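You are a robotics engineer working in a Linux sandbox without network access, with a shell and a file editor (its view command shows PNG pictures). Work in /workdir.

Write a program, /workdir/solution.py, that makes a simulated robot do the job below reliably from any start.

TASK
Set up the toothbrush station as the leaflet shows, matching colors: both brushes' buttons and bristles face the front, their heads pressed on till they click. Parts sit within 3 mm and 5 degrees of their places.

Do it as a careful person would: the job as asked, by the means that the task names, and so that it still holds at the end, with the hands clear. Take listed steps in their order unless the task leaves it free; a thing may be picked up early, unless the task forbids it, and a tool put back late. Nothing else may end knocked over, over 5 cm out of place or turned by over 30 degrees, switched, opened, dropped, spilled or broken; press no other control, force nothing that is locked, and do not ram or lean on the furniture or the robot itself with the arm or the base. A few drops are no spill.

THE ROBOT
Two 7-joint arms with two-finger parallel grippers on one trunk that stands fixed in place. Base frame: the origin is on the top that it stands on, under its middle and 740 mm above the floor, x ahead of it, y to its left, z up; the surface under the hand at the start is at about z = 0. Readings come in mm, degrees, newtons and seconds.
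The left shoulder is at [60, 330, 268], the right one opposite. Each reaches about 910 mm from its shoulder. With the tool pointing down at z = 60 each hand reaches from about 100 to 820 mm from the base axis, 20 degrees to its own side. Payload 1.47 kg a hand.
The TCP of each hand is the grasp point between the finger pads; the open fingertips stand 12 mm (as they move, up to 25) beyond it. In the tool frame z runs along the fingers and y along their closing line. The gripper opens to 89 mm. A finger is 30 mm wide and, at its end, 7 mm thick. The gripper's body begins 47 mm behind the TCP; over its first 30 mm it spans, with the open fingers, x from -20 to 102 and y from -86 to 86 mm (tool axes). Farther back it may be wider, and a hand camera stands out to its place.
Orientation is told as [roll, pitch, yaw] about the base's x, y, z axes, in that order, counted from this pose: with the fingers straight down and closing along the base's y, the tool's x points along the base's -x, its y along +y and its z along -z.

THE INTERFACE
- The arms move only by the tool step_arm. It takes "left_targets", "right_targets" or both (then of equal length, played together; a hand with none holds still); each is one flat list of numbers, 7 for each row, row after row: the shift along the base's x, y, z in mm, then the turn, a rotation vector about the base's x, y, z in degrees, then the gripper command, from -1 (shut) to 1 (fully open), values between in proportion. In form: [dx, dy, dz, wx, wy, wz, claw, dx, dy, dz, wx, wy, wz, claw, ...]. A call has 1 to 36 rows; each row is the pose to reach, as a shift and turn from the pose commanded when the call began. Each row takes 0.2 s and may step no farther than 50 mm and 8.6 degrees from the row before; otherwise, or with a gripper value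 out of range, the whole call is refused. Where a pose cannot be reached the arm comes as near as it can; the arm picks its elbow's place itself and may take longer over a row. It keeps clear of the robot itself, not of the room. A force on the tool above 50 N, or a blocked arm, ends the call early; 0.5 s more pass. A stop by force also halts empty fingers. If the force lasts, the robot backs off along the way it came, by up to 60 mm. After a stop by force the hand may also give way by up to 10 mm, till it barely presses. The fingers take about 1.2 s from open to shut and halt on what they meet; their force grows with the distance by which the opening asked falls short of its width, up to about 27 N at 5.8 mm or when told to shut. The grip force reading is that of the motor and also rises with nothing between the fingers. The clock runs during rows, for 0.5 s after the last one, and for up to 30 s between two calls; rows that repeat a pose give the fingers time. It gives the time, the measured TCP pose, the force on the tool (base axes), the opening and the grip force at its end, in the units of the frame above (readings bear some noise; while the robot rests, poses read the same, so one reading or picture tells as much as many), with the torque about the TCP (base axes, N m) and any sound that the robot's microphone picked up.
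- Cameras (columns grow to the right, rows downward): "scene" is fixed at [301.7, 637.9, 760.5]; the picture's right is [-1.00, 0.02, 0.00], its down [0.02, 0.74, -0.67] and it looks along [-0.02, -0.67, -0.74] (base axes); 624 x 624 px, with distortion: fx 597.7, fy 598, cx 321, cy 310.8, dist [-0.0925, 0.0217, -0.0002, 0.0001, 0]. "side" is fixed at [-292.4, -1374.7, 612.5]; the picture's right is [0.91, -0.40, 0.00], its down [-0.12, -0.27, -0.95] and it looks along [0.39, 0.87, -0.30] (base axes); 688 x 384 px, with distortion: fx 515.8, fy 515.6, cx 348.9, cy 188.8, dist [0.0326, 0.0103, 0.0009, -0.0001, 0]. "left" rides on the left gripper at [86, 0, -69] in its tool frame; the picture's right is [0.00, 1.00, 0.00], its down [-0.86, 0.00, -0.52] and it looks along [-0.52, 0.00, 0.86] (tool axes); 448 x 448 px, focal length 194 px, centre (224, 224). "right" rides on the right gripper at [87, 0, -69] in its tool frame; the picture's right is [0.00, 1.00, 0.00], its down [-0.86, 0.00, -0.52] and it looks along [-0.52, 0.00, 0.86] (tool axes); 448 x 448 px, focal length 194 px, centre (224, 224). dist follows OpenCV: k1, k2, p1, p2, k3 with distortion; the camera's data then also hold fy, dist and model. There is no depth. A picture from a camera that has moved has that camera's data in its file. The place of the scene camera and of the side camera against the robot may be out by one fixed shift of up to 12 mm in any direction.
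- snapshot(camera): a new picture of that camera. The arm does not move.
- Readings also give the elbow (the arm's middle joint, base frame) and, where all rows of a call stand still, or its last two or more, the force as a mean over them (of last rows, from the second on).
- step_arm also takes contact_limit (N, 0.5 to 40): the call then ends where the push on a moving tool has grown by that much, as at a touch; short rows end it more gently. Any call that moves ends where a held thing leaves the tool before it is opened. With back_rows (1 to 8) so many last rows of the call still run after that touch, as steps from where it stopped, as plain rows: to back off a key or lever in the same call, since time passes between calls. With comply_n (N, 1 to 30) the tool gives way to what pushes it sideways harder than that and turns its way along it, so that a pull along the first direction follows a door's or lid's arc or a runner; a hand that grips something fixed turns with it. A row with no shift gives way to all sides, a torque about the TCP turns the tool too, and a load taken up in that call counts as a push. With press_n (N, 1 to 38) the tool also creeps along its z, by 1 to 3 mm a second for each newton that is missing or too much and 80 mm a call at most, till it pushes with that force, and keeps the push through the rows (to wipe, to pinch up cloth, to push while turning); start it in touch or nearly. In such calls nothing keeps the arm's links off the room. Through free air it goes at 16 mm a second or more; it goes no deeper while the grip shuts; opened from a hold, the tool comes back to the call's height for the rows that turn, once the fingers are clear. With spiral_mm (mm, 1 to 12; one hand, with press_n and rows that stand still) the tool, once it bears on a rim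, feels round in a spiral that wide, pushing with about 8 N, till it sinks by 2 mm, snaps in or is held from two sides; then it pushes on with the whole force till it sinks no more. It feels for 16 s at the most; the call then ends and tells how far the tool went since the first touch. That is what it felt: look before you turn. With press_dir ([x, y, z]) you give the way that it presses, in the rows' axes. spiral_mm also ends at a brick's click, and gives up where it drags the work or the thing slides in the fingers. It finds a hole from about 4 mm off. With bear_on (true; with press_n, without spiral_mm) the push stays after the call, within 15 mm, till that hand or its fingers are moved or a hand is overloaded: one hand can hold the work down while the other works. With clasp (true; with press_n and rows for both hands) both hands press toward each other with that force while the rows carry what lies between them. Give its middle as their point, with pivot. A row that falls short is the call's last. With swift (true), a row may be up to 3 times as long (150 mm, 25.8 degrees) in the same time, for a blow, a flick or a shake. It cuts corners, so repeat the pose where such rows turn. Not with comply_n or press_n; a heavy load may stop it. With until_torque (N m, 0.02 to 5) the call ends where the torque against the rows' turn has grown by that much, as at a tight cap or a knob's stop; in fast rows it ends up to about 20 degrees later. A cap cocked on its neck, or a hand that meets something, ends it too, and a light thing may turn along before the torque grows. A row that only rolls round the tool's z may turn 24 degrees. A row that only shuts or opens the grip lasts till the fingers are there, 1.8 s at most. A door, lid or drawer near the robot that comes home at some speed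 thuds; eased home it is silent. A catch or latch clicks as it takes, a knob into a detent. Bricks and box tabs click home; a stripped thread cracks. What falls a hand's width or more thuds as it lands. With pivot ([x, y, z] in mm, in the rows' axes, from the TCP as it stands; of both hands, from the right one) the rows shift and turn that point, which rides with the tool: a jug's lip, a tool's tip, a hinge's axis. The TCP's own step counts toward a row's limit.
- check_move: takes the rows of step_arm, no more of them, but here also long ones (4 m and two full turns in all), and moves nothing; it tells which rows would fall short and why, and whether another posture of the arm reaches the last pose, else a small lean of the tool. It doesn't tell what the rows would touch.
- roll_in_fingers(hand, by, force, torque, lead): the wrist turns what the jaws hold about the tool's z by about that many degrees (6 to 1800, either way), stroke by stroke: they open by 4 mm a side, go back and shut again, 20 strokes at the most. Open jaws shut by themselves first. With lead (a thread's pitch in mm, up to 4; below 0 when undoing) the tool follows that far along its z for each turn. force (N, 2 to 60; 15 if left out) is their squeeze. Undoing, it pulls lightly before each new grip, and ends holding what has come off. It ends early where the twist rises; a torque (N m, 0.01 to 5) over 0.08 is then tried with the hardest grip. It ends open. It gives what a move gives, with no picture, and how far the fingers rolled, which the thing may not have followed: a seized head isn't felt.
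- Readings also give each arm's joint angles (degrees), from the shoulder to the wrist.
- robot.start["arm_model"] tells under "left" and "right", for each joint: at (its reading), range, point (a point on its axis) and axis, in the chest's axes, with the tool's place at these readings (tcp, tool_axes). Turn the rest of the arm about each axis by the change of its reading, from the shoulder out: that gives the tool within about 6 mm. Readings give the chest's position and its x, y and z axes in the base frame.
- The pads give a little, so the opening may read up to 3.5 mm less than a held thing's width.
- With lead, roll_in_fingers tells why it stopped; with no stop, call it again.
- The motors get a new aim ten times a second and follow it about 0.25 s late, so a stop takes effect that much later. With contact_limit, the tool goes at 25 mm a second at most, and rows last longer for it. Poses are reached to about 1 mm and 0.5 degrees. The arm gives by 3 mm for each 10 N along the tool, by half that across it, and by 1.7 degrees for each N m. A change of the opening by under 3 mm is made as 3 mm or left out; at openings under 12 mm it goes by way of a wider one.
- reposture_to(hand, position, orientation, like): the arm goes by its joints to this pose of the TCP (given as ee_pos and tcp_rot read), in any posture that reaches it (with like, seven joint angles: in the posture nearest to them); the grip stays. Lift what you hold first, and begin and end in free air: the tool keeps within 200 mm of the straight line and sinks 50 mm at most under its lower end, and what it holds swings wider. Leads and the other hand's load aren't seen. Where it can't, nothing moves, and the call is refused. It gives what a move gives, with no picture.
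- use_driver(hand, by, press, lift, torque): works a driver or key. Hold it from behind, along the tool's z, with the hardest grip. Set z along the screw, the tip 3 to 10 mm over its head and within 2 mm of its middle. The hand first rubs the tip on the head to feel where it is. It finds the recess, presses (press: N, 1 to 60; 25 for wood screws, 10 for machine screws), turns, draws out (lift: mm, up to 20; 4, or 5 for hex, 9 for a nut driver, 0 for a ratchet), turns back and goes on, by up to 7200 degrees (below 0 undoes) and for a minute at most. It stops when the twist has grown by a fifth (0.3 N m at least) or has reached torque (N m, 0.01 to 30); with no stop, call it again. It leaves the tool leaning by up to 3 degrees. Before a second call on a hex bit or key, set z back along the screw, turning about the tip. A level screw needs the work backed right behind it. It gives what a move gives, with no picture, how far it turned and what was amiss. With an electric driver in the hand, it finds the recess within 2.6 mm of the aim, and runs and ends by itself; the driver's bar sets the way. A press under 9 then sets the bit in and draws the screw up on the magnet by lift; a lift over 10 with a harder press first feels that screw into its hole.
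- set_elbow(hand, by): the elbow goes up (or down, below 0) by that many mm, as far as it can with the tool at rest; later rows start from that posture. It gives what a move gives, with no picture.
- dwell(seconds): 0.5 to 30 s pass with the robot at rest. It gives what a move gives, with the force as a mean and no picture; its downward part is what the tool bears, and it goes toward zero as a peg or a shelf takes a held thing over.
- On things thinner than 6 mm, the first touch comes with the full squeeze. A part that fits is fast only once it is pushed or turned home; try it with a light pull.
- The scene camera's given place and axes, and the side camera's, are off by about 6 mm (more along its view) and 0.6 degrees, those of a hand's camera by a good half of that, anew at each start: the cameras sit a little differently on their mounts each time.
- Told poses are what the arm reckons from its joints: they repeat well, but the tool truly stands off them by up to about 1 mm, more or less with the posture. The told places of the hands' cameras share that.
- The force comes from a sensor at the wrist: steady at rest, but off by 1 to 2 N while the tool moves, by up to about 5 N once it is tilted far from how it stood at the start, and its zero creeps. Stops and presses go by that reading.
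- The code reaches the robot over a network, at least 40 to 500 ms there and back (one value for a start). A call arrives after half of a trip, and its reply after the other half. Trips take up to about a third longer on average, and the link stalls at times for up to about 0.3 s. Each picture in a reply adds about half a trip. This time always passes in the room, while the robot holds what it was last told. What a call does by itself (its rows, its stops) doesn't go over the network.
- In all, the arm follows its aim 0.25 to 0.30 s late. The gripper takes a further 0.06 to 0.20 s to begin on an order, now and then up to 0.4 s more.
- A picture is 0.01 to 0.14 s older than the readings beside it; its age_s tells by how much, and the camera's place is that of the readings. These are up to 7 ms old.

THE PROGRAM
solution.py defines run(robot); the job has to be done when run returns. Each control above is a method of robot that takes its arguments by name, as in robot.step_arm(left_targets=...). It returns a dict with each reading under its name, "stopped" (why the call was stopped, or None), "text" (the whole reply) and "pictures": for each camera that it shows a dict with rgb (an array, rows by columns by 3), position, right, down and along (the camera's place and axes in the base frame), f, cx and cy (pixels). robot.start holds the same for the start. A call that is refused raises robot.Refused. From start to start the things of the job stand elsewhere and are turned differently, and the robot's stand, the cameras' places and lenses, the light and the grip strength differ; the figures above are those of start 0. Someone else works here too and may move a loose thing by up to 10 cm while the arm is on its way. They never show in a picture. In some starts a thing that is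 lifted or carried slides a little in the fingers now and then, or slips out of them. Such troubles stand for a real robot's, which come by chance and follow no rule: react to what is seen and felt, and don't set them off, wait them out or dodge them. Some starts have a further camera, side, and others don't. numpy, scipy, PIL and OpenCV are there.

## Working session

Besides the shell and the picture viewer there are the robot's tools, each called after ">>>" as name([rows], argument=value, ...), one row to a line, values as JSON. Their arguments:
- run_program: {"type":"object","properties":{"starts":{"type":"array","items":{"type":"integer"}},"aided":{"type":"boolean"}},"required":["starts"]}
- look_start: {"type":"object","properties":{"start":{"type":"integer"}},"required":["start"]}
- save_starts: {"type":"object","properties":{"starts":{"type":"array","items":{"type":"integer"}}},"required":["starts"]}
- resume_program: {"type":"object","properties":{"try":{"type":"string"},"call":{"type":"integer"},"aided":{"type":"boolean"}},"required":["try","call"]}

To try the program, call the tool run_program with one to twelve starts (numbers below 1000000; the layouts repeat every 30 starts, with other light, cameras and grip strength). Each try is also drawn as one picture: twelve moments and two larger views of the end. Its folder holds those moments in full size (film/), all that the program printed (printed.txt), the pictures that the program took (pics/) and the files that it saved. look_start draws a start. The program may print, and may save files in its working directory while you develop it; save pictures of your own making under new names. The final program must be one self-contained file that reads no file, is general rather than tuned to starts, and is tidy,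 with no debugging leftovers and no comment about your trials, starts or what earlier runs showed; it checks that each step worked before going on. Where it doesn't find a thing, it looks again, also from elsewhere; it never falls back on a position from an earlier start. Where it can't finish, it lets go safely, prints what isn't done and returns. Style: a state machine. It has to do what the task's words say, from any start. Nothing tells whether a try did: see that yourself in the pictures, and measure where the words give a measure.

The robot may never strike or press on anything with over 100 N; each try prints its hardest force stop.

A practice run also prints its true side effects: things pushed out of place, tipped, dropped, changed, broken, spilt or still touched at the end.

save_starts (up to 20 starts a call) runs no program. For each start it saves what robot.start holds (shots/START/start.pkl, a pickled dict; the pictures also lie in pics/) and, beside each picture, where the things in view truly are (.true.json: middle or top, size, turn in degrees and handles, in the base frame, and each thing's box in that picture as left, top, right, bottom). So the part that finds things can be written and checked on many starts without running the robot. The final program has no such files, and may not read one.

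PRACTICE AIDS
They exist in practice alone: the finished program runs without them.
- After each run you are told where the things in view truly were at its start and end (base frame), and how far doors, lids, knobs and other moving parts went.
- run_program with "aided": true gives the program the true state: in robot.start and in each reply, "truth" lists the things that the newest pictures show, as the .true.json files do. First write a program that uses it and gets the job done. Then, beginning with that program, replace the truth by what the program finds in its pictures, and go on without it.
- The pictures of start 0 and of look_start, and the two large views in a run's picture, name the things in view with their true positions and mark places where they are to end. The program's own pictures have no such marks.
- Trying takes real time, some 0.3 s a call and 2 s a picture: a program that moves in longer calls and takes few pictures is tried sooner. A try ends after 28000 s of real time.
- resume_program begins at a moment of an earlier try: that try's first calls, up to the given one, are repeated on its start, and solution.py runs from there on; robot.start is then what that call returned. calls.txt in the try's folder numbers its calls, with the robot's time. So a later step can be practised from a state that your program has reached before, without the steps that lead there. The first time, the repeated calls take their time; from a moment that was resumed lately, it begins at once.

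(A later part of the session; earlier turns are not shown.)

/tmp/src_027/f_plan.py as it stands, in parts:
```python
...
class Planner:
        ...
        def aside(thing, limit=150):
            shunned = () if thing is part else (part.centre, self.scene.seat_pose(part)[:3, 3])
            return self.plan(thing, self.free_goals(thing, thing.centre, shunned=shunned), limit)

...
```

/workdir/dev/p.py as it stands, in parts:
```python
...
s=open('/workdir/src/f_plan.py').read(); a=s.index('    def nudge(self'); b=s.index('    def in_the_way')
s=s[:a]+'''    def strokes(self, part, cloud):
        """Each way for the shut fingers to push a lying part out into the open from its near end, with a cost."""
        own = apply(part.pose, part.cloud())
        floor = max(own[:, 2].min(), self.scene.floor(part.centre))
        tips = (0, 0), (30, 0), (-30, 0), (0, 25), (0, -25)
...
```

>>> run_program(starts=[74,108,96,110,113,114,112,100], aided=true)

```text
start 74: the program ran to its end; ended at 323 s after 194 calls; force stops 0; side effects: none; picture: runs/027_start74/film.png
truly, at the start (base frame, mm): blue toothbrush handle middle [428.0, 240.0, 91.0], turned -70.0 degrees; pink toothbrush handle middle [428.0, 160.0, 91.0], turned -115.0 degrees; green brush head middle [356.0, -230.0, 48.0], turned -90.0 degrees; yellow brush head middle [276.0, -230.0, 48.0], turned -90.0 degrees; brush head cover middle [412.0, -348.0, 64.0], turned -32.0 degrees; upturned gargle cup middle [227.0, 337.0, 48.0], turned -125.0 degrees; sand timer middle [491.0, -11.0, 49.0], turned 63.0 degrees; drip drawer middle [167.0, 174.0, 15.0], turned -47.0 degrees; blue brush head middle [276.0, -299.0, 48.0], turned -110.0 degrees; pink brush head middle [356.0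, -301.0, 48.0], turned -65.0 degrees; toothbrush station base middle [398.0, -30.0, 34.0], turned -90.0 degrees; blue guest towel middle [348.0, -552.0, 22.0], its own corners [[424.0, -650.0, 3.0], [329.0, -587.0, 3.0], [216.0, -589.0, 34.0], [402.0, -405.0, 13.0]], 30% lying open; toothbrush station leaflet middle [642.0, -127.0, 133.0], turned -88.0 degrees; toothbrush board middle [358.0, -30.0, 11.0], turned -90.0 degrees
truly, at the end (base frame, mm): blue toothbrush handle middle [380.0, 0.0, 117.0], turned -90.0 degrees; pink toothbrush handle middle [380.0, -59.0, 117.0], turned -89.0 degrees; green brush head middle [396.0, -110.0, 82.0], turned -90.0 degrees; yellow brush head middle [396.0, -133.0, 82.0], turned -90.0 degrees; brush head cover middle [398.0, -122.0, 90.0], turned -17.0 degrees; upturned gargle cup middle [399.0, 62.0, 75.0], turned -139.0 degrees; sand timer middle [429.0, -30.0, 75.0], turned 63.0 degrees; drip drawer middle [371.0, -30.0, 22.0], turned -90.0 degrees; blue brush head middle [378.0, 0.0, 220.0], turned -90.0 degrees; pink brush head middle [378.0, -59.0, 220.0], turned -90.0 degrees; blue guest towel middle [348.0, -552.0, 22.0], its own corners [[424.0, -650.0, 3.0], [329.0, -587.0, 3.0], [216.0, -589.0, 34.0], [402.0, -404.0, 13.0]], 30% lying open; lavender guest soap middle [417.0, 430.0, 19.0], turned -86.0 degrees; bamboo drain grid middle [450.0, 528.0, 19.0], turned -2.0 degrees; lavender guest soap middle [483.0, 430.0, 19.0], turned -93.0 degrees; china soap dish middle [575.0, 480.0, 18.0], turned -90.0 degrees; soap board middle [563.0, 480.0, 4.0], turned -90.0 degrees
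The toothbrush station is set up.

start 108: the program ran to its end; ended at 422 s after 250 calls; force stops 0; side effects: none; picture: runs/027_start108/film.png
truly, at the start (base frame, mm): blue toothbrush handle middle [428.0, 240.0, 91.0], turned -70.0 degrees; pink toothbrush handle middle [428.0, 160.0, 91.0], turned -115.0 degrees; green brush head middle [356.0, -230.0, 48.0], turned -90.0 degrees; yellow brush head middle [276.0, -230.0, 48.0], turned -90.0 degrees; brush head cover middle [460.0, -288.0, 64.0], turned -16.0 degrees; upturned gargle cup middle [141.0, 234.0, 28.0], turned -92.0 degrees; sand timer middle [336.0, 251.0, 48.0], turned 46.0 degrees; drip drawer middle [221.0, 103.0, 18.0], turned 83.0 degrees; blue brush head middle [276.0, -299.0, 49.0], turned -110.0 degrees; pink brush head middle [356.0, -301.0, 49.0], turned -65.0 degrees; toothbrush station base middle [398.0, -30.0, 34.0], turned -90.0 degrees; toothbrush board middle [358.0, -30.0, 11.0], turned -90.0 degrees; toothbrush station leaflet middle [635.0, -70.0, 133.0], turned -89.0 degrees
truly, at the end (base frame, mm): blue toothbrush handle middle [380.0, 0.0, 117.0], turned -90.0 degrees; pink toothbrush handle middle [380.0, -59.0, 117.0], turned -90.0 degrees; green brush head middle [396.0, -110.0, 82.0], turned -90.0 degrees; yellow brush head middle [396.0, -134.0, 82.0], turned -90.0 degrees; brush head cover middle [398.0, -122.0, 90.0], turned -1.0 degrees; upturned gargle cup middle [399.0, 62.0, 75.0], turned 120.0 degrees; sand timer middle [429.0, -30.0, 75.0], turned 46.0 degrees; drip drawer middle [372.0, -31.0, 22.0], turned -90.0 degrees; blue brush head middle [378.0, 0.0, 220.0], turned -90.0 degrees; pink brush head middle [377.0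, -59.0, 220.0], turned -90.0 degrees; blue guest towel middle [348.0, -552.0, 22.0], its own corners [[424.0, -650.0, 3.0], [329.0, -587.0, 3.0], [216.0, -589.0, 35.0], [402.0, -404.0, 12.0]], 30% lying open; lavender guest soap middle [417.0, 430.0, 19.0], turned -86.0 degrees; bamboo drain grid middle [450.0, 528.0, 19.0], turned -2.0 degrees; lavender guest soap middle [483.0, 430.0, 19.0], turned -93.0 degrees; china soap dish middle [575.0, 480.0, 18.0], turned -90.0 degrees; soap board middle [563.0, 480.0, 4.0], turned -90.0 degrees
The toothbrush station is set up.

start 96: the program ran to its end; ended at 342 s after 210 calls; force stops 0; side effects: none; picture: runs/027_start96/film.png
truly, at the start (base frame, mm): blue toothbrush handle middle [428.0, 240.0, 91.0], turned -70.0 degrees; pink toothbrush handle middle [428.0, 160.0, 91.0], turned -115.0 degrees; green brush head middle [356.0, -230.0, 48.0], turned -90.0 degrees; yellow brush head middle [276.0, -230.0, 48.0], turned -90.0 degrees; brush head cover middle [401.0, -264.0, 64.0], turned -34.0 degrees; upturned gargle cup middle [184.0, 227.0, 46.0], turned -179.0 degrees; sand timer middle [467.0, 213.0, 48.0], turned -66.0 degrees; drip drawer middle [199.0, 88.0, 18.0], turned 83.0 degrees; blue brush head middle [276.0, -299.0, 48.0], turned -110.0 degrees; pink brush head middle [356.0, -301.0, 48.0], turned -65.0 degrees; toothbrush station base middle [398.0, -30.0, 34.0], turned -90.0 degrees; toothbrush station leaflet middle [640.0, -50.0, 133.0], turned -90.0 degrees; toothbrush board middle [358.0, -30.0, 11.0], turned -90.0 degrees; blue guest towel middle [349.0, -552.0, 22.0], its own corners [[425.0, -649.0, 3.0], [329.0, -586.0, 3.0], [217.0, -589.0, 34.0],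 [402.0, -405.0, 13.0]], 30% lying open; bamboo towel tray middle [628.0, -530.0, 14.0], turned -90.0 degrees; lavender guest soap middle [417.0, 430.0, 19.0], turned -86.0 degrees
truly, at the end (base frame, mm): blue toothbrush handle middle [380.0, 1.0, 117.0], turned -92.0 degrees; pink toothbrush handle middle [380.0, -59.0, 117.0], turned -90.0 degrees; green brush head middle [396.0, -109.0, 82.0], turned -91.0 degrees; yellow brush head middle [396.0, -133.0, 82.0], turned -90.0 degrees; brush head cover middle [399.0, -121.0, 90.0], turned -19.0 degrees; upturned gargle cup middle [399.0, 62.0, 75.0], turned -153.0 degrees; sand timer middle [429.0, -29.0, 75.0], turned -63.0 degrees; drip drawer middle [371.0, -29.0, 22.0], turned -90.0 degrees; blue brush head middle [377.0, 1.0, 220.0], turned -90.0 degrees; pink brush head middle [378.0, -59.0, 220.0], turned -90.0 degrees; blue guest towel middle [349.0, -552.0, 22.0], its own corners [[425.0, -649.0, 3.0], [329.0, -586.0, 3.0], [217.0, -589.0, 35.0], [402.0, -404.0, 12.0]], 30% lying open; lavender guest soap middle [417.0, 430.0, 19.0], turned -86.0 degrees; bamboo drain grid middle [450.0, 528.0, 19.0], turned -2.0 degrees; lavender guest soap middle [483.0, 430.0, 19.0], turned -93.0 degrees; china soap dish middle [575.0, 480.0, 18.0], turned -90.0 degrees; soap board middle [563.0, 480.0, 4.0], turned -90.0 degrees
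The toothbrush station is set up.

start 110: the program ran to its end; ended at 380 s after 227 calls; force stops 0; side effects: none; picture: runs/027_start110/film.png
truly, at the start (base frame, mm): blue toothbrush handle middle [428.0, 340.0, 91.0], turned -70.0 degrees; pink toothbrush handle middle [428.0, 260.0, 91.0], turned -115.0 degrees; green brush head middle [356.0, -130.0, 48.0], turned -90.0 degrees; yellow brush head middle [276.0, -130.0, 48.0], turned -90.0 degrees; brush head cover middle [397.0, -156.0, 64.0], turned 103.0 degrees; upturned gargle cup middle [313.0, 416.0, 48.0], turned 32.0 degrees; sand timer middle [502.0, 304.0, 48.0], turned -38.0 degrees; drip drawer middle [211.0, 209.0, 18.0], turned -51.0 degrees; blue brush head middle [276.0, -199.0, 49.0], turned -110.0 degrees; pink brush head middle [356.0, -201.0, 49.0], turned -65.0 degrees; toothbrush station leaflet middle [640.0, 50.0, 133.0], turned -90.0 degrees; toothbrush station base middle [398.0, 70.0, 34.0], turned -90.0 degrees; toothbrush board middle [358.0, 70.0, 11.0], turned -90.0 degrees; blue guest towel middle [348.0, -452.0, 22.0], its own corners [[424.0, -550.0, 3.0], [329.0, -487.0, 3.0], [216.0, -489.0, 34.0], [402.0, -305.0, 13.0]], 30% lying open; lavender guest soap middle [417.0, 530.0, 19.0], turned -86.0 degrees; lavender guest soap middle [483.0, 530.0, 19.0], turned -93.0 degrees
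truly, at the end (base frame, mm): blue toothbrush handle middle [380.0, 101.0, 117.0], turned -89.0 degrees; pink toothbrush handle middle [380.0, 40.0, 117.0], turned -90.0 degrees; green brush head middle [396.0, -10.0, 82.0], turned -90.0 degrees; yellow brush head middle [395.0, -34.0, 82.0], turned -91.0 degrees; brush head cover middle [398.0, -22.0, 90.0], turned 102.0 degrees; upturned gargle cup middle [399.0, 162.0, 75.0], turned 2.0 degrees; sand timer middle [429.0, 70.0, 75.0], turned -38.0 degrees; drip drawer middle [371.0, 70.0, 22.0], turned -90.0 degrees; blue brush head middle [377.0, 101.0, 220.0], turned -91.0 degrees; pink brush head middle [378.0, 41.0, 220.0], turned -90.0 degrees; blue guest towel middle [348.0, -452.0, 22.0], its own corners [[424.0, -550.0, 3.0], [329.0, -487.0, 3.0], [216.0, -489.0, 34.0], [402.0, -304.0, 12.0]], 31% lying open; lavender guest soap middle [417.0, 530.0, 19.0], turned -86.0 degrees; lavender guest soap middle [483.0, 530.0, 19.0], turned -93.0 degrees; bamboo drain grid middle [450.0, 628.0, 19.0], turned -2.0 degrees
The toothbrush station is set up.

start 113: the program ran to its end; ended at 378 s after 210 calls; force stops 0; side effects: none; picture: runs/027_start113/film.png
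truly, at the start (base frame, mm): blue toothbrush handle middle [428.0, 240.0, 91.0], turned -70.0 degrees; pink toothbrush handle middle [428.0, 160.0, 91.0], turned -115.0 degrees; green brush head middle [356.0, -230.0, 48.0], turned -90.0 degrees; yellow brush head middle [276.0, -230.0, 48.0], turned -90.0 degrees; brush head cover middle [439.0, -336.0, 65.0], turned 46.0 degrees; upturned gargle cup middle [300.0, 311.0, 48.0], turned -116.0 degrees; sand timer middle [454.0, 238.0, 48.0], turned -60.0 degrees; drip drawer middle [177.0, 134.0, 16.0], turned -1.0 degrees; blue brush head middle [276.0, -299.0, 49.0], turned -110.0 degrees; pink brush head middle [356.0, -301.0, 49.0], turned -65.0 degrees; toothbrush station base middle [398.0, -30.0, 34.0], turned -90.0 degrees; toothbrush board middle [358.0, -30.0, 11.0], turned -90.0 degrees; toothbrush station leaflet middle [643.0, -104.0, 133.0], turned -89.0 degrees; blue guest towel middle [349.0, -552.0, 22.0], its own corners [[425.0, -649.0, 3.0], [329.0, -586.0, 3.0], [216.0, -589.0, 34.0], [402.0, -405.0, 13.0]], 30% lying open
truly, at the end (base frame, mm): blue toothbrush handle middle [380.0, 0.0, 117.0], turned -89.0 degrees; pink toothbrush handle middle [380.0, -60.0, 117.0], turned -88.0 degrees; green brush head middle [396.0, -110.0, 82.0], turned -90.0 degrees; yellow brush head middle [396.0, -133.0, 82.0], turned -90.0 degrees; brush head cover middle [398.0, -121.0, 90.0], turned 61.0 degrees; upturned gargle cup middle [398.0, 62.0, 75.0], turned -116.0 degrees; sand timer middle [429.0, -29.0, 75.0], turned -75.0 degrees; drip drawer middle [371.0, -30.0, 22.0], turned -90.0 degrees; blue brush head middle [378.0, 1.0, 220.0], turned -90.0 degrees; pink brush head middle [378.0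, -59.0, 220.0], turned -90.0 degrees; blue guest towel middle [349.0, -552.0, 22.0], its own corners [[425.0, -649.0, 3.0], [329.0, -586.0, 3.0], [217.0, -589.0, 34.0], [402.0, -404.0, 12.0]], 30% lying open; lavender guest soap middle [417.0, 430.0, 19.0], turned -86.0 degrees; bamboo drain grid middle [450.0, 528.0, 19.0], turned -2.0 degrees; lavender guest soap middle [483.0, 430.0, 19.0], turned -93.0 degrees; china soap dish middle [575.0, 480.0, 18.0], turned -90.0 degrees; soap board middle [563.0, 480.0, 4.0], turned -90.0 degrees
The toothbrush station is set up.

start 114: the program ran to its end; ended at 395 s after 234 calls; force stops 0; side effects: none; picture: runs/027_start114/film.png
truly, at the start (base frame, mm): blue toothbrush handle middle [428.0, 340.0, 91.0], turned -70.0 degrees; pink toothbrush handle middle [428.0, 260.0, 91.0], turned -115.0 degrees; green brush head middle [356.0, -130.0, 48.0], turned -90.0 degrees; yellow brush head middle [276.0, -130.0, 48.0], turned -90.0 degrees; brush head cover middle [489.0, -226.0, 65.0], turned 117.0 degrees; upturned gargle cup middle [266.0, 442.0, 48.0], turned 119.0 degrees; sand timer middle [453.0, 307.0, 48.0], turned -117.0 degrees; drip drawer middle [218.0, 235.0, 18.0], turned 146.0 degrees; blue brush head middle [276.0, -199.0, 49.0], turned -110.0 degrees; pink brush head middle [356.0, -201.0, 49.0], turned -65.0 degrees; toothbrush station base middle [398.0, 70.0, 34.0], turned -90.0 degrees; toothbrush board middle [358.0, 70.0, 11.0], turned -90.0 degrees; toothbrush station leaflet middle [642.0, 86.0, 133.0], turned -88.0 degrees
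truly, at the end (base frame, mm): blue toothbrush handle middle [380.0, 101.0, 117.0], turned -89.0 degrees; pink toothbrush handle middle [379.0, 41.0, 117.0], turned -90.0 degrees; green brush head middle [396.0, -10.0, 82.0], turned -90.0 degrees; yellow brush head middle [396.0, -33.0, 82.0], turned -90.0 degrees; brush head cover middle [397.0, -22.0, 90.0], turned 117.0 degrees; upturned gargle cup middle [399.0, 162.0, 75.0], turned 86.0 degrees; sand timer middle [429.0, 70.0, 75.0], turned -149.0 degrees; drip drawer middle [371.0, 70.0, 22.0], turned -90.0 degrees; blue brush head middle [378.0, 101.0, 220.0], turned -90.0 degrees; pink brush head middle [377.0, 41.0, 220.0], turned -90.0 degrees; blue guest towel middle [349.0, -452.0, 22.0], its own corners [[425.0, -549.0, 3.0], [329.0, -486.0, 3.0], [217.0, -489.0, 34.0], [402.0, -304.0, 13.0]], 30% lying open; lavender guest soap middle [417.0, 530.0, 19.0], turned -86.0 degrees; lavender guest soap middle [483.0, 530.0, 19.0], turned -93.0 degrees; bamboo drain grid middle [450.0, 628.0, 19.0], turned -2.0 degrees
The toothbrush station is set up.

start 112: the program ran to its end; ended at 385 s after 225 calls; force stops 0; side effects: none; picture: runs/027_start112/film.png
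truly, at the start (base frame, mm): blue toothbrush handle middle [378.0, 290.0, 91.0], turned -70.0 degrees; pink toothbrush handle middle [378.0, 210.0, 91.0], turned -115.0 degrees; green brush head middle [306.0, -180.0, 48.0], turned -90.0 degrees; yellow brush head middle [226.0, -180.0, 48.0], turned -90.0 degrees; brush head cover middle [397.0, -183.0, 64.0], turned 33.0 degrees; upturned gargle cup middle [190.0, 380.0, 48.0], turned 38.0 degrees; sand timer middle [415.0, 79.0, 49.0], turned -55.0 degrees; drip drawer middle [121.0, 194.0, 15.0], turned 29.0 degrees; blue brush head middle [226.0, -249.0, 49.0], turned -110.0 degrees; pink brush head middle [306.0, -251.0, 49.0], turned -65.0 degrees; toothbrush station base middle [348.0, 20.0, 34.0], turned -90.0 degrees; toothbrush station leaflet middle [598.0, 26.0, 133.0], turned -90.0 degrees; toothbrush board middle [308.0, 20.0, 11.0], turned -90.0 degrees; blue guest towel middle [299.0, -502.0, 22.0], its own corners [[375.0, -600.0, 3.0], [279.0, -536.0, 3.0], [166.0, -539.0, 34.0], [352.0, -355.0, 13.0]], 30% lying open; bamboo towel tray middle [578.0, -480.0, 14.0], turned -90.0 degrees
truly, at the end (base frame, mm): blue toothbrush handle middle [329.0, 51.0, 117.0], turned -89.0 degrees; pink toothbrush handle middle [330.0, -10.0, 117.0], turned -88.0 degrees; green brush head middle [346.0, -60.0, 82.0], turned -89.0 degrees; yellow brush head middle [346.0, -84.0, 82.0], turned -90.0 degrees; brush head cover middle [348.0, -72.0, 90.0], turned 34.0 degrees; upturned gargle cup middle [349.0, 113.0, 75.0], turned 7.0 degrees; sand timer middle [379.0, 20.0, 75.0], turned -55.0 degrees; drip drawer middle [321.0, 20.0, 22.0], turned -90.0 degrees; blue brush head middle [327.0, 51.0,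 220.0], turned -90.0 degrees; pink brush head middle [328.0, -10.0, 220.0], turned -91.0 degrees; blue guest towel middle [299.0, -502.0, 22.0], its own corners [[375.0, -600.0, 3.0], [279.0, -536.0, 3.0], [167.0, -539.0, 34.0], [352.0, -354.0, 12.0]], 30% lying open; lavender guest soap middle [367.0, 480.0, 19.0], turned -86.0 degrees; lavender guest soap middle [433.0, 480.0, 19.0], turned -93.0 degrees; bamboo drain grid middle [400.0, 578.0, 19.0], turned -2.0 degrees; china soap dish middle [525.0, 530.0, 18.0], turned -90.0 degrees; soap board middle [513.0, 530.0, 4.0], turned -90.0 degrees
The toothbrush station is set up.

start 100: the program ran to its end; ended at 373 s after 234 calls; force stops 0; side effects: none; picture: runs/027_start100/film.png
truly, at the start (base frame, mm): blue toothbrush handle middle [378.0, 290.0, 91.0], turned -70.0 degrees; pink toothbrush handle middle [378.0, 210.0, 91.0], turned -115.0 degrees; green brush head middle [306.0, -180.0, 48.0], turned -90.0 degrees; yellow brush head middle [226.0, -180.0, 48.0], turned -90.0 degrees; brush head cover middle [371.0, -292.0, 64.0], turned -21.0 degrees; upturned gargle cup middle [198.0, 338.0, 48.0], turned 38.0 degrees; sand timer middle [311.0, 193.0, 48.0], turned -152.0 degrees; drip drawer middle [139.0, 170.0, 17.0], turned 60.0 degrees; blue brush head middle [226.0, -249.0, 48.0], turned -110.0 degrees; pink brush head middle [306.0, -251.0, 48.0], turned -65.0 degrees; toothbrush station leaflet middle [590.0, 0.0, 133.0], turned -90.0 degrees; toothbrush station base middle [348.0, 20.0, 34.0], turned -90.0 degrees; toothbrush board middle [308.0, 20.0, 11.0], turned -90.0 degrees; lavender guest soap middle [433.0, 480.0, 19.0], turned -93.0 degrees; lavender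 guest soap middle [367.0, 480.0, 19.0], turned -86.0 degrees
truly, at the end (base frame, mm): blue toothbrush handle middle [329.0, 51.0, 117.0], turned -90.0 degrees; pink toothbrush handle middle [330.0, -9.0, 117.0], turned -89.0 degrees; green brush head middle [345.0, -59.0, 82.0], turned -90.0 degrees; yellow brush head middle [346.0, -83.0, 82.0], turned -90.0 degrees; brush head cover middle [347.0, -72.0, 90.0], turned -8.0 degrees; upturned gargle cup middle [349.0, 112.0, 75.0], turned -124.0 degrees; sand timer middle [379.0, 20.0, 75.0], turned 152.0 degrees; drip drawer middle [321.0, 20.0, 22.0], turned -90.0 degrees; blue brush head middle [327.0, 51.0, 220.0], turned -91.0 degrees; pink brush head middle [328.0, -9.0, 220.0], turned -90.0 degrees; blue guest towel middle [299.0, -502.0, 22.0], its own corners [[375.0, -600.0, 3.0], [279.0, -536.0, 3.0], [167.0, -539.0, 34.0], [352.0, -354.0, 12.0]], 30% lying open; lavender guest soap middle [367.0, 480.0, 19.0], turned -86.0 degrees; lavender guest soap middle [433.0, 480.0, 19.0], turned -93.0 degrees; bamboo drain grid middle [400.0, 578.0, 19.0], turned -2.0 degrees; china soap dish middle [525.0, 530.0, 18.0], turned -90.0 degrees; soap board middle [513.0, 530.0, 4.0], turned -90.0 degrees
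The toothbrush station is set up.
```

```bash
cd /workdir/dev; cat > an.sh <<'EOF'
#!/bin/bash
# anomalies of runs
for r in "$@"; do echo "== $r"; grep -v -E '^ +(fits|mounts)' /workdir/runs/$r/log.txt | awk '{if($1 ~ /^[0-9]+$/) t=$1+0} /FORGET|MISSING|REFUSED|Traceback|DROP/{printf "%s[%s %s %s] ",t,$1,$2,$3} / (LOSE|RECOVER|BACK_OFF|REPLAN|PUT_DOWN|STUDY|NUDGE|FIND|GIVE_UP) /{printf "%s:%s ",t,$3} /CHOOSE.*ASIDE/{if($5!="drawer")printf "%s:aside(%s%s) ",t,$5,$6} /VERIFY.*placed False/{if($5!="drawer")printf "%s:notplaced(%s%s) ",t,$5,$6} END{print ""}'; done
EOF
bash an.sh $(cd ../runs; ls -d 027*)
```

```text
== 027_start100
174:RECOVER 174[FORGET cover ] 176:LOSE 186:FIND 230:RECOVER 230[FORGET cup ] 232:LOSE 243:FIND 
== 027_start108
77[FORGET drawer ] 84[84 426 APPROACH] 96:FIND 242:aside(cupleft) 266:notplaced(cuperr) 266:aside(cupleft) 294:notplaced(cuperr) 
== 027_start110
150:aside(coverright) 172:notplaced(covererr) 279:RECOVER 279[FORGET blue handle] 281:LOSE 292:FIND 
== 027_start112
71[FORGET drawer ] 81[81 434 APPROACH] 100:FIND 
== 027_start113
114:aside(bluehandle) 137:notplaced(bluehandle) 158:BACK_OFF 
== 027_start114
97:aside(bluehandle) 116:RECOVER 116[FORGET blue handle] 117:LOSE 128:FIND 128:aside(bluehandle) 156:notplaced(bluehandle) 246:BACK_OFF 253:BACK_OFF 256:BACK_OFF 
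== 027_start74

== 027_start96
148:aside(coverright) 168:notplaced(covererr) 
```

View /workdir/runs/027_start108/film.png

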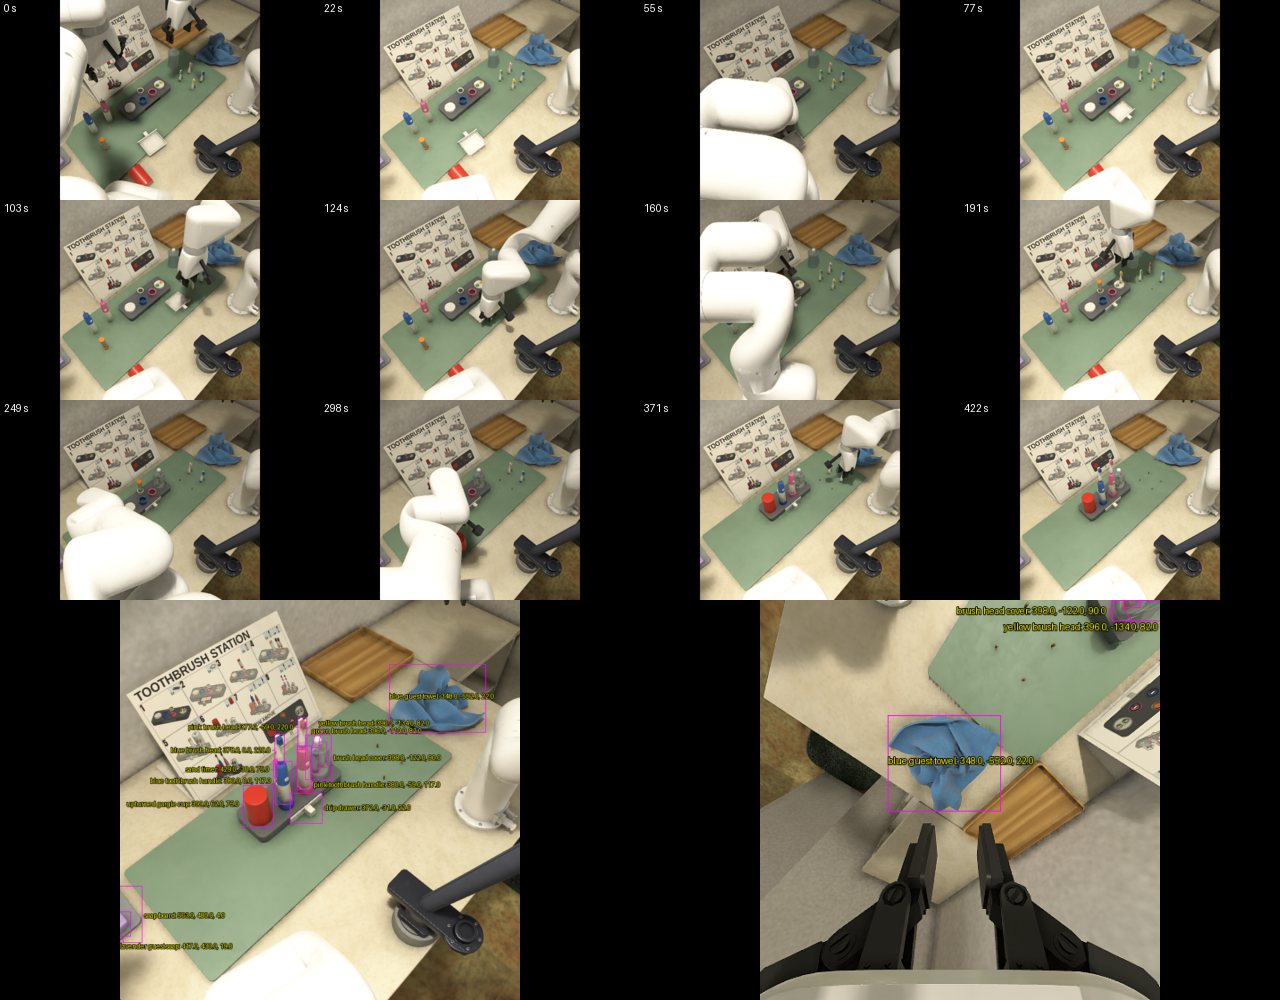

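```bash
cd /workdir; ls; wc -l src/*.py; ls dev; cat dev/build.py
```

```text
dev
pics
runs
shots
solution.py
src
start0
summ.py
   192 src/a_geom.py
   187 src/b_things.py
   404 src/c_sight.py
   296 src/d_scene.py
   152 src/e_arms.py
   386 src/f_plan.py
   442 src/g_job.py
  2059 total
P0.pkl
an.sh
base.py
build.py
cl.sh
colors.py
coverfit.py
crop.py
d_.py
drop.py
dv.py
e1.py
e2.py
e3.py
e4.py
e5.py
e6.py
e7.py
e8.py
e9.py
ed.py
ev_find.py
ev_gone.py
ev_held.py
ev_lie.py
ev_mark.py
ev_mark2.py
ev_survey.py
exp1.py
exp3_tail.py
lay.py
lg.sh
lib.py
m1.py
m2.py
mc.py
meas.py
mk3.py
mock.py
mont.py
mounts.pkl
moves.py
p.py
pl.py
pn.sh
rec.py
rect.py
rp.py
show.py
t.py
t1.py
t10.py
t11.py
t2.py
t20.py
t21.py
t22.py
t23.py
t24.py
t25.py
t3.py
t4.py
t5.py
t6.py
t7.py
t8.py
t9.py
tp.py
vf.sh
import sys; from lib import *
src=source()
if sys.argv[1:]!=['final']: src+=open('/workdir/dev/rec.py').read()
if sys.argv[1:2]==['drop']: src+=open('/workdir/dev/drop.py').read()+'\nDROPS='+sys.argv[2]+'\n'
open('/workdir/solution.py','w').write(src); print(len(src.splitlines()),'lines')
```

```bash
cd /workdir; cat src/a_geom.py src/b_things.py
```

```text
"""Sets up the toothbrush station: a state machine over two arms, guided by the hand cameras."""
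import heapq
import itertools
import re
from collections import Counter, namedtuple
from contextlib import suppress
from functools import cached_property, lru_cache, partial

import cv2
import numpy as np
from scipy.spatial.transform import Rotation

# ---------------------------------------------------------------------- poses (4 x 4; mm and degrees)

X, Y, Z = np.eye(3)
SAME = np.eye(4)


def pose(at=(0, 0, 0), turn=(0, 0, 0)):
    """A pose from a place and a rotation vector."""
    out = np.eye(4)
    out[:3, :3] = cv2.Rodrigues(np.radians(np.array(turn, float)))[0]
    out[:3, 3] = at
    return out


def spin(axis, angle):
    return pose(turn=axis * angle)


def raised(p, by):
    return pose(Z * by) @ p


def backed(p, by):
    return p @ pose(-Z * by)


def inverse(p):
    out = np.eye(4)
    out[:3, :3] = p[:3, :3].T
    out[:3, 3] = -p[:3, :3].T @ p[:3, 3]
    return out


def apply(p, points):
    return np.asarray(points, float) @ p[:3, :3].T + p[:3, 3]


def unit(v):
    return v / np.maximum(np.linalg.norm(v, axis=-1, keepdims=True), 1e-9)


def turn_between(a, b):
    """The rotation vector, in base axes, that takes pose a's axes to pose b's."""
    return Rotation.from_matrix(b[:3, :3] @ a[:3, :3].T).as_rotvec(degrees=True)


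def angle_between(a, b):
    return float(np.linalg.norm(turn_between(a, b)))


def distance(a, b):
    return float(np.linalg.norm(a[:3, 3] - b[:3, 3]))


def blend(a, b, share):
    out = pose(turn=turn_between(a, b) * share) @ a
    out[:3, 3] = a[:3, 3] + (b[:3, 3] - a[:3, 3]) * share
    return out


def lean(p):
    """The angle of a pose's z from straight up."""
    return float(np.degrees(np.arccos(np.clip(p[2, 2], -1, 1))))


def lean_and_yaw(p):
    """Splits a pose's turn into a yaw and the level rotation vector that then tips it."""
    tip = unit(np.cross(Z, p[:3, 2])) * lean(p)
    level = pose(turn=-tip) @ p
    return tip, float(np.degrees(np.arctan2(level[1, 0], level[0, 0])))


def upright(p):
    return pose(p[:3, 3], Z * lean_and_yaw(p)[1])


def nearest_turn(angle, to=0.0):
    return to + (angle - to + 180) % 360 - 180


DOWN = spin(Y, 180)


def tool_pose(at, yaw=0.0, pitch=0.0, roll=0.0):
    return pose(at) @ spin(Z, yaw) @ spin(Y, pitch) @ spin(X, roll) @ DOWN


# ---------------------------------------------------------------------- convex solids

class Solid:
    """A convex solid lofted through a stack of outlines, with sample points along its edges."""

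    def __init__(self, rings, material, step=2.0):
        rings = np.array(rings, float)
        k, n, _ = rings.shape
        self.rings, self.material, self.corners = rings, material, rings.reshape(-1, 3)
        self.middle = self.corners.mean(0)
        self.radius = np.linalg.norm(self.corners - self.middle, axis=1).max()
        ahead = np.roll(rings, -1, axis=1)
        sides = np.cross(ahead[:-1] - rings[:-1], rings[1:] - rings[:-1]).reshape(-1, 3)
        caps = [np.cross(r - r.mean(0), a - r.mean(0)).sum(0) for r, a in zip(rings[[0, -1]], ahead[[0, -1]])]
        anchors = np.vstack([rings[:-1].reshape(-1, 3), rings[0, :1], rings[-1, :1]])
        normals = unit(np.vstack([sides, caps]))
        self.normals = normals * np.sign(((anchors - self.middle) * normals).sum(1))[:, None]
        self.offsets = (anchors * self.normals).sum(1)
        side = np.arange((k - 1) * n).reshape(k - 1, n)
        layers = np.vstack([np.full(n, side.size), side, np.full(n, side.size + 1)])
        starts = np.vstack([self.corners, rings[:-1].reshape(-1, 3)])
        spans = np.vstack([ahead.reshape(-1, 3), rings[1:].reshape(-1, 3)]) - starts
        faces = np.vstack([np.stack([layers[:-1].ravel(), layers[1:].ravel()], 1),
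                           np.stack([side.ravel(), np.roll(side, 1, axis=1).ravel()], 1)])
        counts = np.maximum(1, np.round(np.linalg.norm(spans, axis=1) / step)).astype(int)
        edge = np.repeat(np.arange(len(counts)), counts)
        share = np.concatenate([(np.arange(c) + 0.5) / c for c in counts])
        self.points = starts[edge] + spans[edge] * share[:, None]
        self.spans = spans[edge] / counts[edge, None]
        self.faces = faces[edge]
        self.sharp = (self.normals[self.faces[:, 0]] * self.normals[self.faces[:, 1]]).sum(1) < 0.6

    def outline(self, eye):
        """Which edge samples lie on the silhouette or on a crease that faces the eye.

        The glossy grey faces mirror the board at a glancing angle, and then count as turned away.
        """
        glance = 0.3 * np.linalg.norm(eye - self.middle) * (self.material == "grey")
        front = (self.normals @ eye - self.offsets > glance)[self.faces]
        return (front[:, 0] != front[:, 1]) | (self.sharp & front[:, 0])

    def hit(self, eye, rays):
        """How far along each unit ray the solid begins (inf where it is missed)."""
        depth = np.full(len(rays), np.inf)
        to = self.middle - eye
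        near = np.flatnonzero(to @ to - (rays @ to) ** 2 < self.radius ** 2)
        if len(near):
            rate = rays[near] @ self.normals.T
            at = (self.offsets - self.normals @ eye) / np.where(rate == 0, 1e-12, rate)
            enter = np.where(rate < 0, at, -np.inf).max(1)
            leave = np.where(rate >= 0, at, np.inf).min(1)
            depth[near] = np.where((enter < leave) & (enter > 0), enter, np.inf)
        return depth

    def room(self, points):
        """A lower bound of each point's distance from the solid (below 0 inside)."""
        return (points @ self.normals.T - self.offsets).max(1)

    def skin(self, count):
        """Points spread over the surface, and their outward normals."""
        rings = np.vstack([self.rings[:1] * 0 + self.rings[0].mean(0), self.rings,
                           self.rings[:1] * 0 + self.rings[-1].mean(0)])
        ahead = np.roll(rings, -1, axis=1)
        triangles = np.concatenate([np.stack([rings[:-1], ahead[:-1], rings[1:]], 2),
                                    np.stack([ahead[1:], rings[1:], ahead[:-1]], 2)]).reshape(-1, 3, 3)
        areas = np.linalg.norm(np.cross(triangles[:, 1] - triangles[:, 0], triangles[:, 2] - triangles[:, 0]), axis=1)
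        chosen = np.searchsorted(np.cumsum(areas) / areas.sum(), (np.arange(count) + 0.5) / count)
        shares = np.random.default_rng(0).dirichlet(np.ones(3), count)
        points = (triangles[chosen] * shares[:, :, None]).sum(1)
        return points, self.normals[(points @ self.normals.T - self.offsets).argmax(1)]


def lathe(profile, material, place=SAME, sides=32):
    """A solid of revolution about z from (z, radius) pairs."""
    angles = np.arange(sides) * 2 * np.pi / sides
    grow = 2 / (1 + np.cos(np.pi / sides))
    rings = [np.stack([r * grow * np.cos(angles), r * grow * np.sin(angles), np.full(sides, z)], 1)
             for z, r in profile]
    return Solid(apply(place, rings), material)


def block(xs, ys, zs, material, corner=0.0, place=SAME, step=2.0):
    """A box whose edges along z are rounded by corner."""
    outline = [(xs[i] + corner * (np.cos(a) + 1 - 2 * i), ys[j] + corner * (np.sin(a) + 1 - 2 * j))
               for quarter, (i, j) in enumerate([(1, 1), (0, 1), (0, 0), (1, 0)])
               for a in np.radians(90 * quarter + np.linspace(0, 90, 6 if corner else 1))]
    return Solid(apply(place, [[(x, y, z) for x, y in outline] for z in zs]), material, step)


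def wedge(*layers):
    """A solid of the gripper through level rectangles, each given as (z, xs, ys)."""
    return Solid([[(xs[1], ys[1], z), (xs[0], ys[1], z), (xs[0], ys[0], z), (xs[1], ys[0], z)]
                  for z, xs, ys in layers], "hidden", step=50)


# ---------------------------------------------------------------------- the things and the gripper
# A part's own frame has its origin at its foot, x to its back, y to its left and z up.

BOARD_TOP = 8.0
STANDING = 8.5
BOARD_HALF = np.array([160.0, 390.0])
BASE_TOP = 26.0

# Where the fingers may take a part: a point midway between them, the width there, how far the tips go past the
# point, the yaws of the hand that are allowed (None: any), a cost, and whether the pads square it by flat faces.
Hold = namedtuple("Hold", "at width depth yaws cost flat", defaults=[False])

# Where a part belongs: on what, its place there, the way in, that way's length past the mouth, from how
# far out the part starts along it, and how high above its resting place it goes in.
Seat = namedtuple("Seat", "on at way length hover lift", defaults=[0])


class Thing:
    """A rigid thing, searched for by its first solid in steps of grain.

    Its pose is in the base frame, or in the tool's frame while an arm holds it. A thing that is round has no
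    face; one that is round but for a button or bristles has these as its mark. Sand marks a timer's lower end,
    and only the taper tells a cup's ends apart.
    """

    def __init__(self, name, solids, grain, holds=(), seat=None, faced=True, mark=None, sand=None, tapered=False):
        self.name, self.solids, self.holds, self.seat = name, solids, holds, seat
        self.faced, self.mark, self.sand, self.tapered = faced, mark, sand, tapered
        self.key, self.grain, self.lit = solids[0], grain, [solid for solid in solids if solid.material == "lit"]
        self.corners, self.bulk = np.vstack([s.corners for s in solids]), max(solids, key=lambda s: s.radius)
        self.low, self.high = self.corners.min(0), self.corners.max(0)
        self.middle = self.pivot = (self.low + self.high) / 2
        self.pose = self.holder = None
        self.placed = self.clicked = self.mark_seen = False

    @property
    def clicks(self):
        """Whether it is a push fit on another part."""
        return self.seat.on.seat is not None

    @property
    def slides(self):
        """Whether it goes into its seat from the side."""
        return not self.seat.way[2]

    @property
    def centre(self):
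        return apply(self.pose, self.middle)

    @property
    def reversed(self):
        """Its pose when turned end for end where it rests."""
        if abs(self.pose[2, 2]) > 0.7:
            return self.pose @ pose(2 * self.middle) @ spin(Y, 180)
        return pose(self.centre) @ spin(Z, 180) @ pose(-self.centre) @ self.pose

    @lru_cache(None)
    def cloud(self):
        """Surface points a few millimetres apart."""
        points = np.vstack([s.points for s in self.solids] + [s.skin(int(s.radius ** 2) + 20)[0] for s in self.solids])
        return points[np.unique(np.round(points / max(4.0, self.grain * 0.7)), axis=0, return_index=True)[1]]

    @lru_cache(None)
    def probes(self, only=None):
        """Surface points that show, with their normals and tints: all over the thing, or only on one solid."""
        found, solids = [], [only] if only else [solid for solid in self.solids if solid.material not in ("lit", "tube")]
        for solid in solids:
            points, normals = solid.skin(max(32, 160 // len(solids), int(2 * solid.radius)))
            bare = np.all([other.room(points + normals * 0.5) > 0 for other in self.solids], axis=0)
            tints = np.full(bare.sum(), TINT_OF[MATERIALS.index(solid.material)], np.int32)
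            found.append((points[bare].astype(np.float32), normals[bare].astype(np.float32), tints))
        return [np.concatenate(column) for column in zip(*found)]


def make_walls(board):
    """What stands round the board and is kept clear of: the table, the leaflet, and what lies past either end."""
    x, y = BOARD_HALF
    walls = [wedge((-100, (-900, 900), (-900, 900)), (-BOARD_TOP, (-900, 900), (-900, 900))),
             wedge((-100, (-x, x), (-y, y)), (0, (-x, x), (-y, y))),
             wedge((-BOARD_TOP, (x + 16, x + 400), (-260, 260)), (265, (x + 150, x + 400), (-260, 260)))]
    walls += [wedge((-BOARD_TOP, (-x, x + 400), sorted((side * (y + 12), side * 900))),
                    (80, (-x, x + 400), sorted((side * (y + 70), side * 900)))) for side in (1, -1)]
    return [Solid(apply(board.pose, wall.rings), "hidden", step=500) for wall in walls]


def make_board():
    return Thing("board", [block((-160, 160), (-390, 390), (-BOARD_TOP, 0), "board", 12, step=8)], 24)


def make_base():
    solids = [lathe([(BASE_TOP, 18.5), (48, 18.5)], colour, pose((-18, y, 0)))
              for colour, y in (("pink", -30), ("blue", 30))]
    solids += [block((-50, 50), (-130, 130), (0, BASE_TOP), "grey", 15),
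               block((-50.05, -49), (-46.2, 46.2), (4.2, 19), "black"),
               lathe([(BASE_TOP, 15), (42, 15)], "white", pose((31, 0, 0)))]
    solids += [lathe([(BASE_TOP, 25), (30, 25), (34, 23)], "white", pose((0, y, 0))) for y in (92, -92)]
    for colour, y in (("green", -80), ("yellow", -104)):
        solids += [lathe([(33, 9.3), (34.1, 9.3)], colour, pose((0, y, 0)), 16),
                   lathe([(34, 2.5), (48, 2.5), (50, 1)], "white", pose((0, y, 0)), 8)]
    return Thing("base", solids, 8)


def make_drawer(base):
    tray, plate, knob = ((0, 72.4), (-44.7, 44.7)), ((-4, 0), (-50, 50)), ((-24, -4), (-8, 8))
    solids = [block(*tray, (0, 11.9), "white", 3), block(*plate, (0, 18.4), "white"), block(*knob, (0, 17.9), "white")]
    rim = [((69.4, 72.4), (-42, 42)), ((2, 70), (41.7, 44.7)), ((2, 70), (-44.7, -41.7))]
    solids += [block(*face, (z - 0.1, z), "lit") for face, z in [(plate, 18.5), (knob, 18)] + [(r, 12) for r in rim]]
    holds = [Hold(at, 16, depth, (yaw,), cost + yaw / 60, True)
             for at, depth, cost in (((-22.5, 0, 10), 7, 0), ((-20, 0, 9), 3, 2)) for yaw in (0, 180)]
    holds += [Hold((34.2, y, 8), 76.4, 5, (90, -90), 6) for y in (27, -27)]
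    return Thing("drawer", solids, 8, holds, Seat(base, (-50, 0, 4.2), X, 72.4, 90, 1.8))


def make_timer(base):
    solids = [lathe([(71, 11), (80, 11)], "orange"), lathe([(0, 11), (9, 11)], "orange"),
              lathe([(9, 9.8), (71, 9.8)], "tube")]
    holds = [Hold((0, 0, 68), 21.6, 15, None, 0), Hold((0, 0, 45), 21.6, 10, None, 2),
             Hold((0, 0, 14), 21.6, 12, None, 3)]
    return Thing("sand timer", solids, 4, holds, Seat(base, (31, 0, BASE_TOP), -Z, 16, 46), faced=False, sand=16 * Z)


def make_head(colour, seat):
    solids = [block((-11, -2.3), (-4, 4), (59.5, 76), colour), lathe([(0, 6.3), (1, 6.9), (10, 6.9)], colour, sides=16),
              lathe([(10, 7), (24, 7), (36, 4.6)], "white", sides=16), lathe([(36, 4.6), (54.5, 3.2)], "white", sides=16),
              block((-2.3, 2.6), (-5.3, 5.3), (54.5, 77.5), "white", 1.5)]
    holds = [Hold((-4.2, 0, 68), 14, 11, (90, -90), 0, True), Hold((0, 0, 16), 14, 6, None, 32)]
    return Thing(colour + " head", solids, 3, holds, seat, mark=solids[0])


def make_cover(base):
    solids = [lathe([(90, 28.4), (93.5, 28.2), (95.5, 26.5)], "lid"), lathe([(0, 28.9), (90, 28.9)], "glass"),
              lathe([(96, 8.4), (99, 9.3), (106.8, 9.3), (109, 8), (110, 4.5)], "white", sides=16)]
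    holds = [Hold((0, 0, 104), 18, 6, None, 0), Hold((0, 0, 72), 58, 12, None, 6)]
    return Thing("cover", solids, 4, holds, Seat(base, (0, -92, BASE_TOP), -Z, 8, 110), faced=False)


def make_cup(base):
    holds = [Hold((0, 0, 68), 53.5, 12, None, 0), Hold((0, 0, 48), 54.5, 12, None, 2),
             Hold((0, 0, 16), 56, 12, None, 3)]
    return Thing("cup", [lathe([(0, 28.3), (78.5, 25.9), (80, 24.4)], "red")], 8, holds,
                 Seat(base, (0, 92, BASE_TOP), -Z, 8, 36), faced=False, tapered=True)


def make_handle(colour, base, y):
    button = pose((0, 0, 103.1), (0, -90, 0))
    solids = [lathe([(85, 14), (110, 13.25), (139.6, 10.95), (146.6, 6.3)], colour),
              lathe([(0, 13), (2, 14), (85, 14)], "white"),
              lathe([(146.6, 2.5), (162.4, 2.5), (165, 1)], "steel", sides=8),
              lathe([(12, 5.1), (14.6, 5.1)], "white", button, 16)]
    holds = [Hold((0, 0, 128), 24.4, 13, (0, 15, -15, 30, -30), 0), Hold((0, 0, 128), 24.4, 13, None, 13),
             Hold((0, 0, 66), 28, 8, None, 14)]
    return Thing(colour + " handle", solids, 5, holds, Seat(base, (-18, y, BASE_TOP), -Z, 22, 50),
                 mark=lathe([(14, 3.2), (14.6, 3.2)], "white", button, 16))


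def make_parts(base):
    """The parts in the leaflet's order."""
    pink, blue = make_handle("pink", base, -30), make_handle("blue", base, 30)
    spares = [make_head(colour, Seat(base, (0, y, 34), -Z, 16, 42)) for colour, y in (("yellow", -104), ("green", -80))]
    heads = [make_head(colour, Seat(handle, (0, 0, 146.6), -Z, 18.4, 44))
             for colour, handle in (("blue", blue), ("pink", pink))]
    return [make_drawer(base), make_timer(base), *spares, make_cover(base), make_cup(base), pink, blue, *heads]


def tip_reach(gap):
    """How far the fingertips stand beyond the TCP at this opening."""
    return float(np.sqrt(55 ** 2 - (gap / 2 - 8.9) ** 2) - 30)


@lru_cache(None)
def gripper(gap):
    """The hand's solids in the tool frame, for an opening in whole millimetres."""
    tip, half, elbow, wide, link = tip_reach(gap), gap / 2, 53 + 0.4 * gap, (-15, 15), (-17, 17)
    solids = []
    for side in (1, -1):
        def across(inner, outer):
            return sorted((side * inner, side * outer))
        solids += [wedge((tip - 6, wide, across(half, half + 7)), (tip, wide, across(half, half + 7))),
                   wedge((tip - 38, wide, across(half, half + 12)), (tip - 6, wide, across(half, half + 12))),
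                   wedge((tip - 58, link, across(half, elbow)), (tip - 38, link, across(half, half + 18))),
                   wedge((-70, link, across(10, elbow)), (tip - 58, link, across(half, elbow)))]
    return solids + [wedge((-130, (-37, 37), (-52, 52)), (-47, (-26.5, 26.5), (-52, 52))),
                     wedge((-120, (-60, -30), (-25, 25)), (-75, (-60, -30), (-25, 25))),
                     wedge((-130, (30, 108), (-16, 16)), (-96, (30, 108), (-16, 16)), (-58, (68, 108), (-16, 16))),
                     lathe([(-300, 62), (-170, 62), (-130, 48)], "hidden", sides=8)]
```

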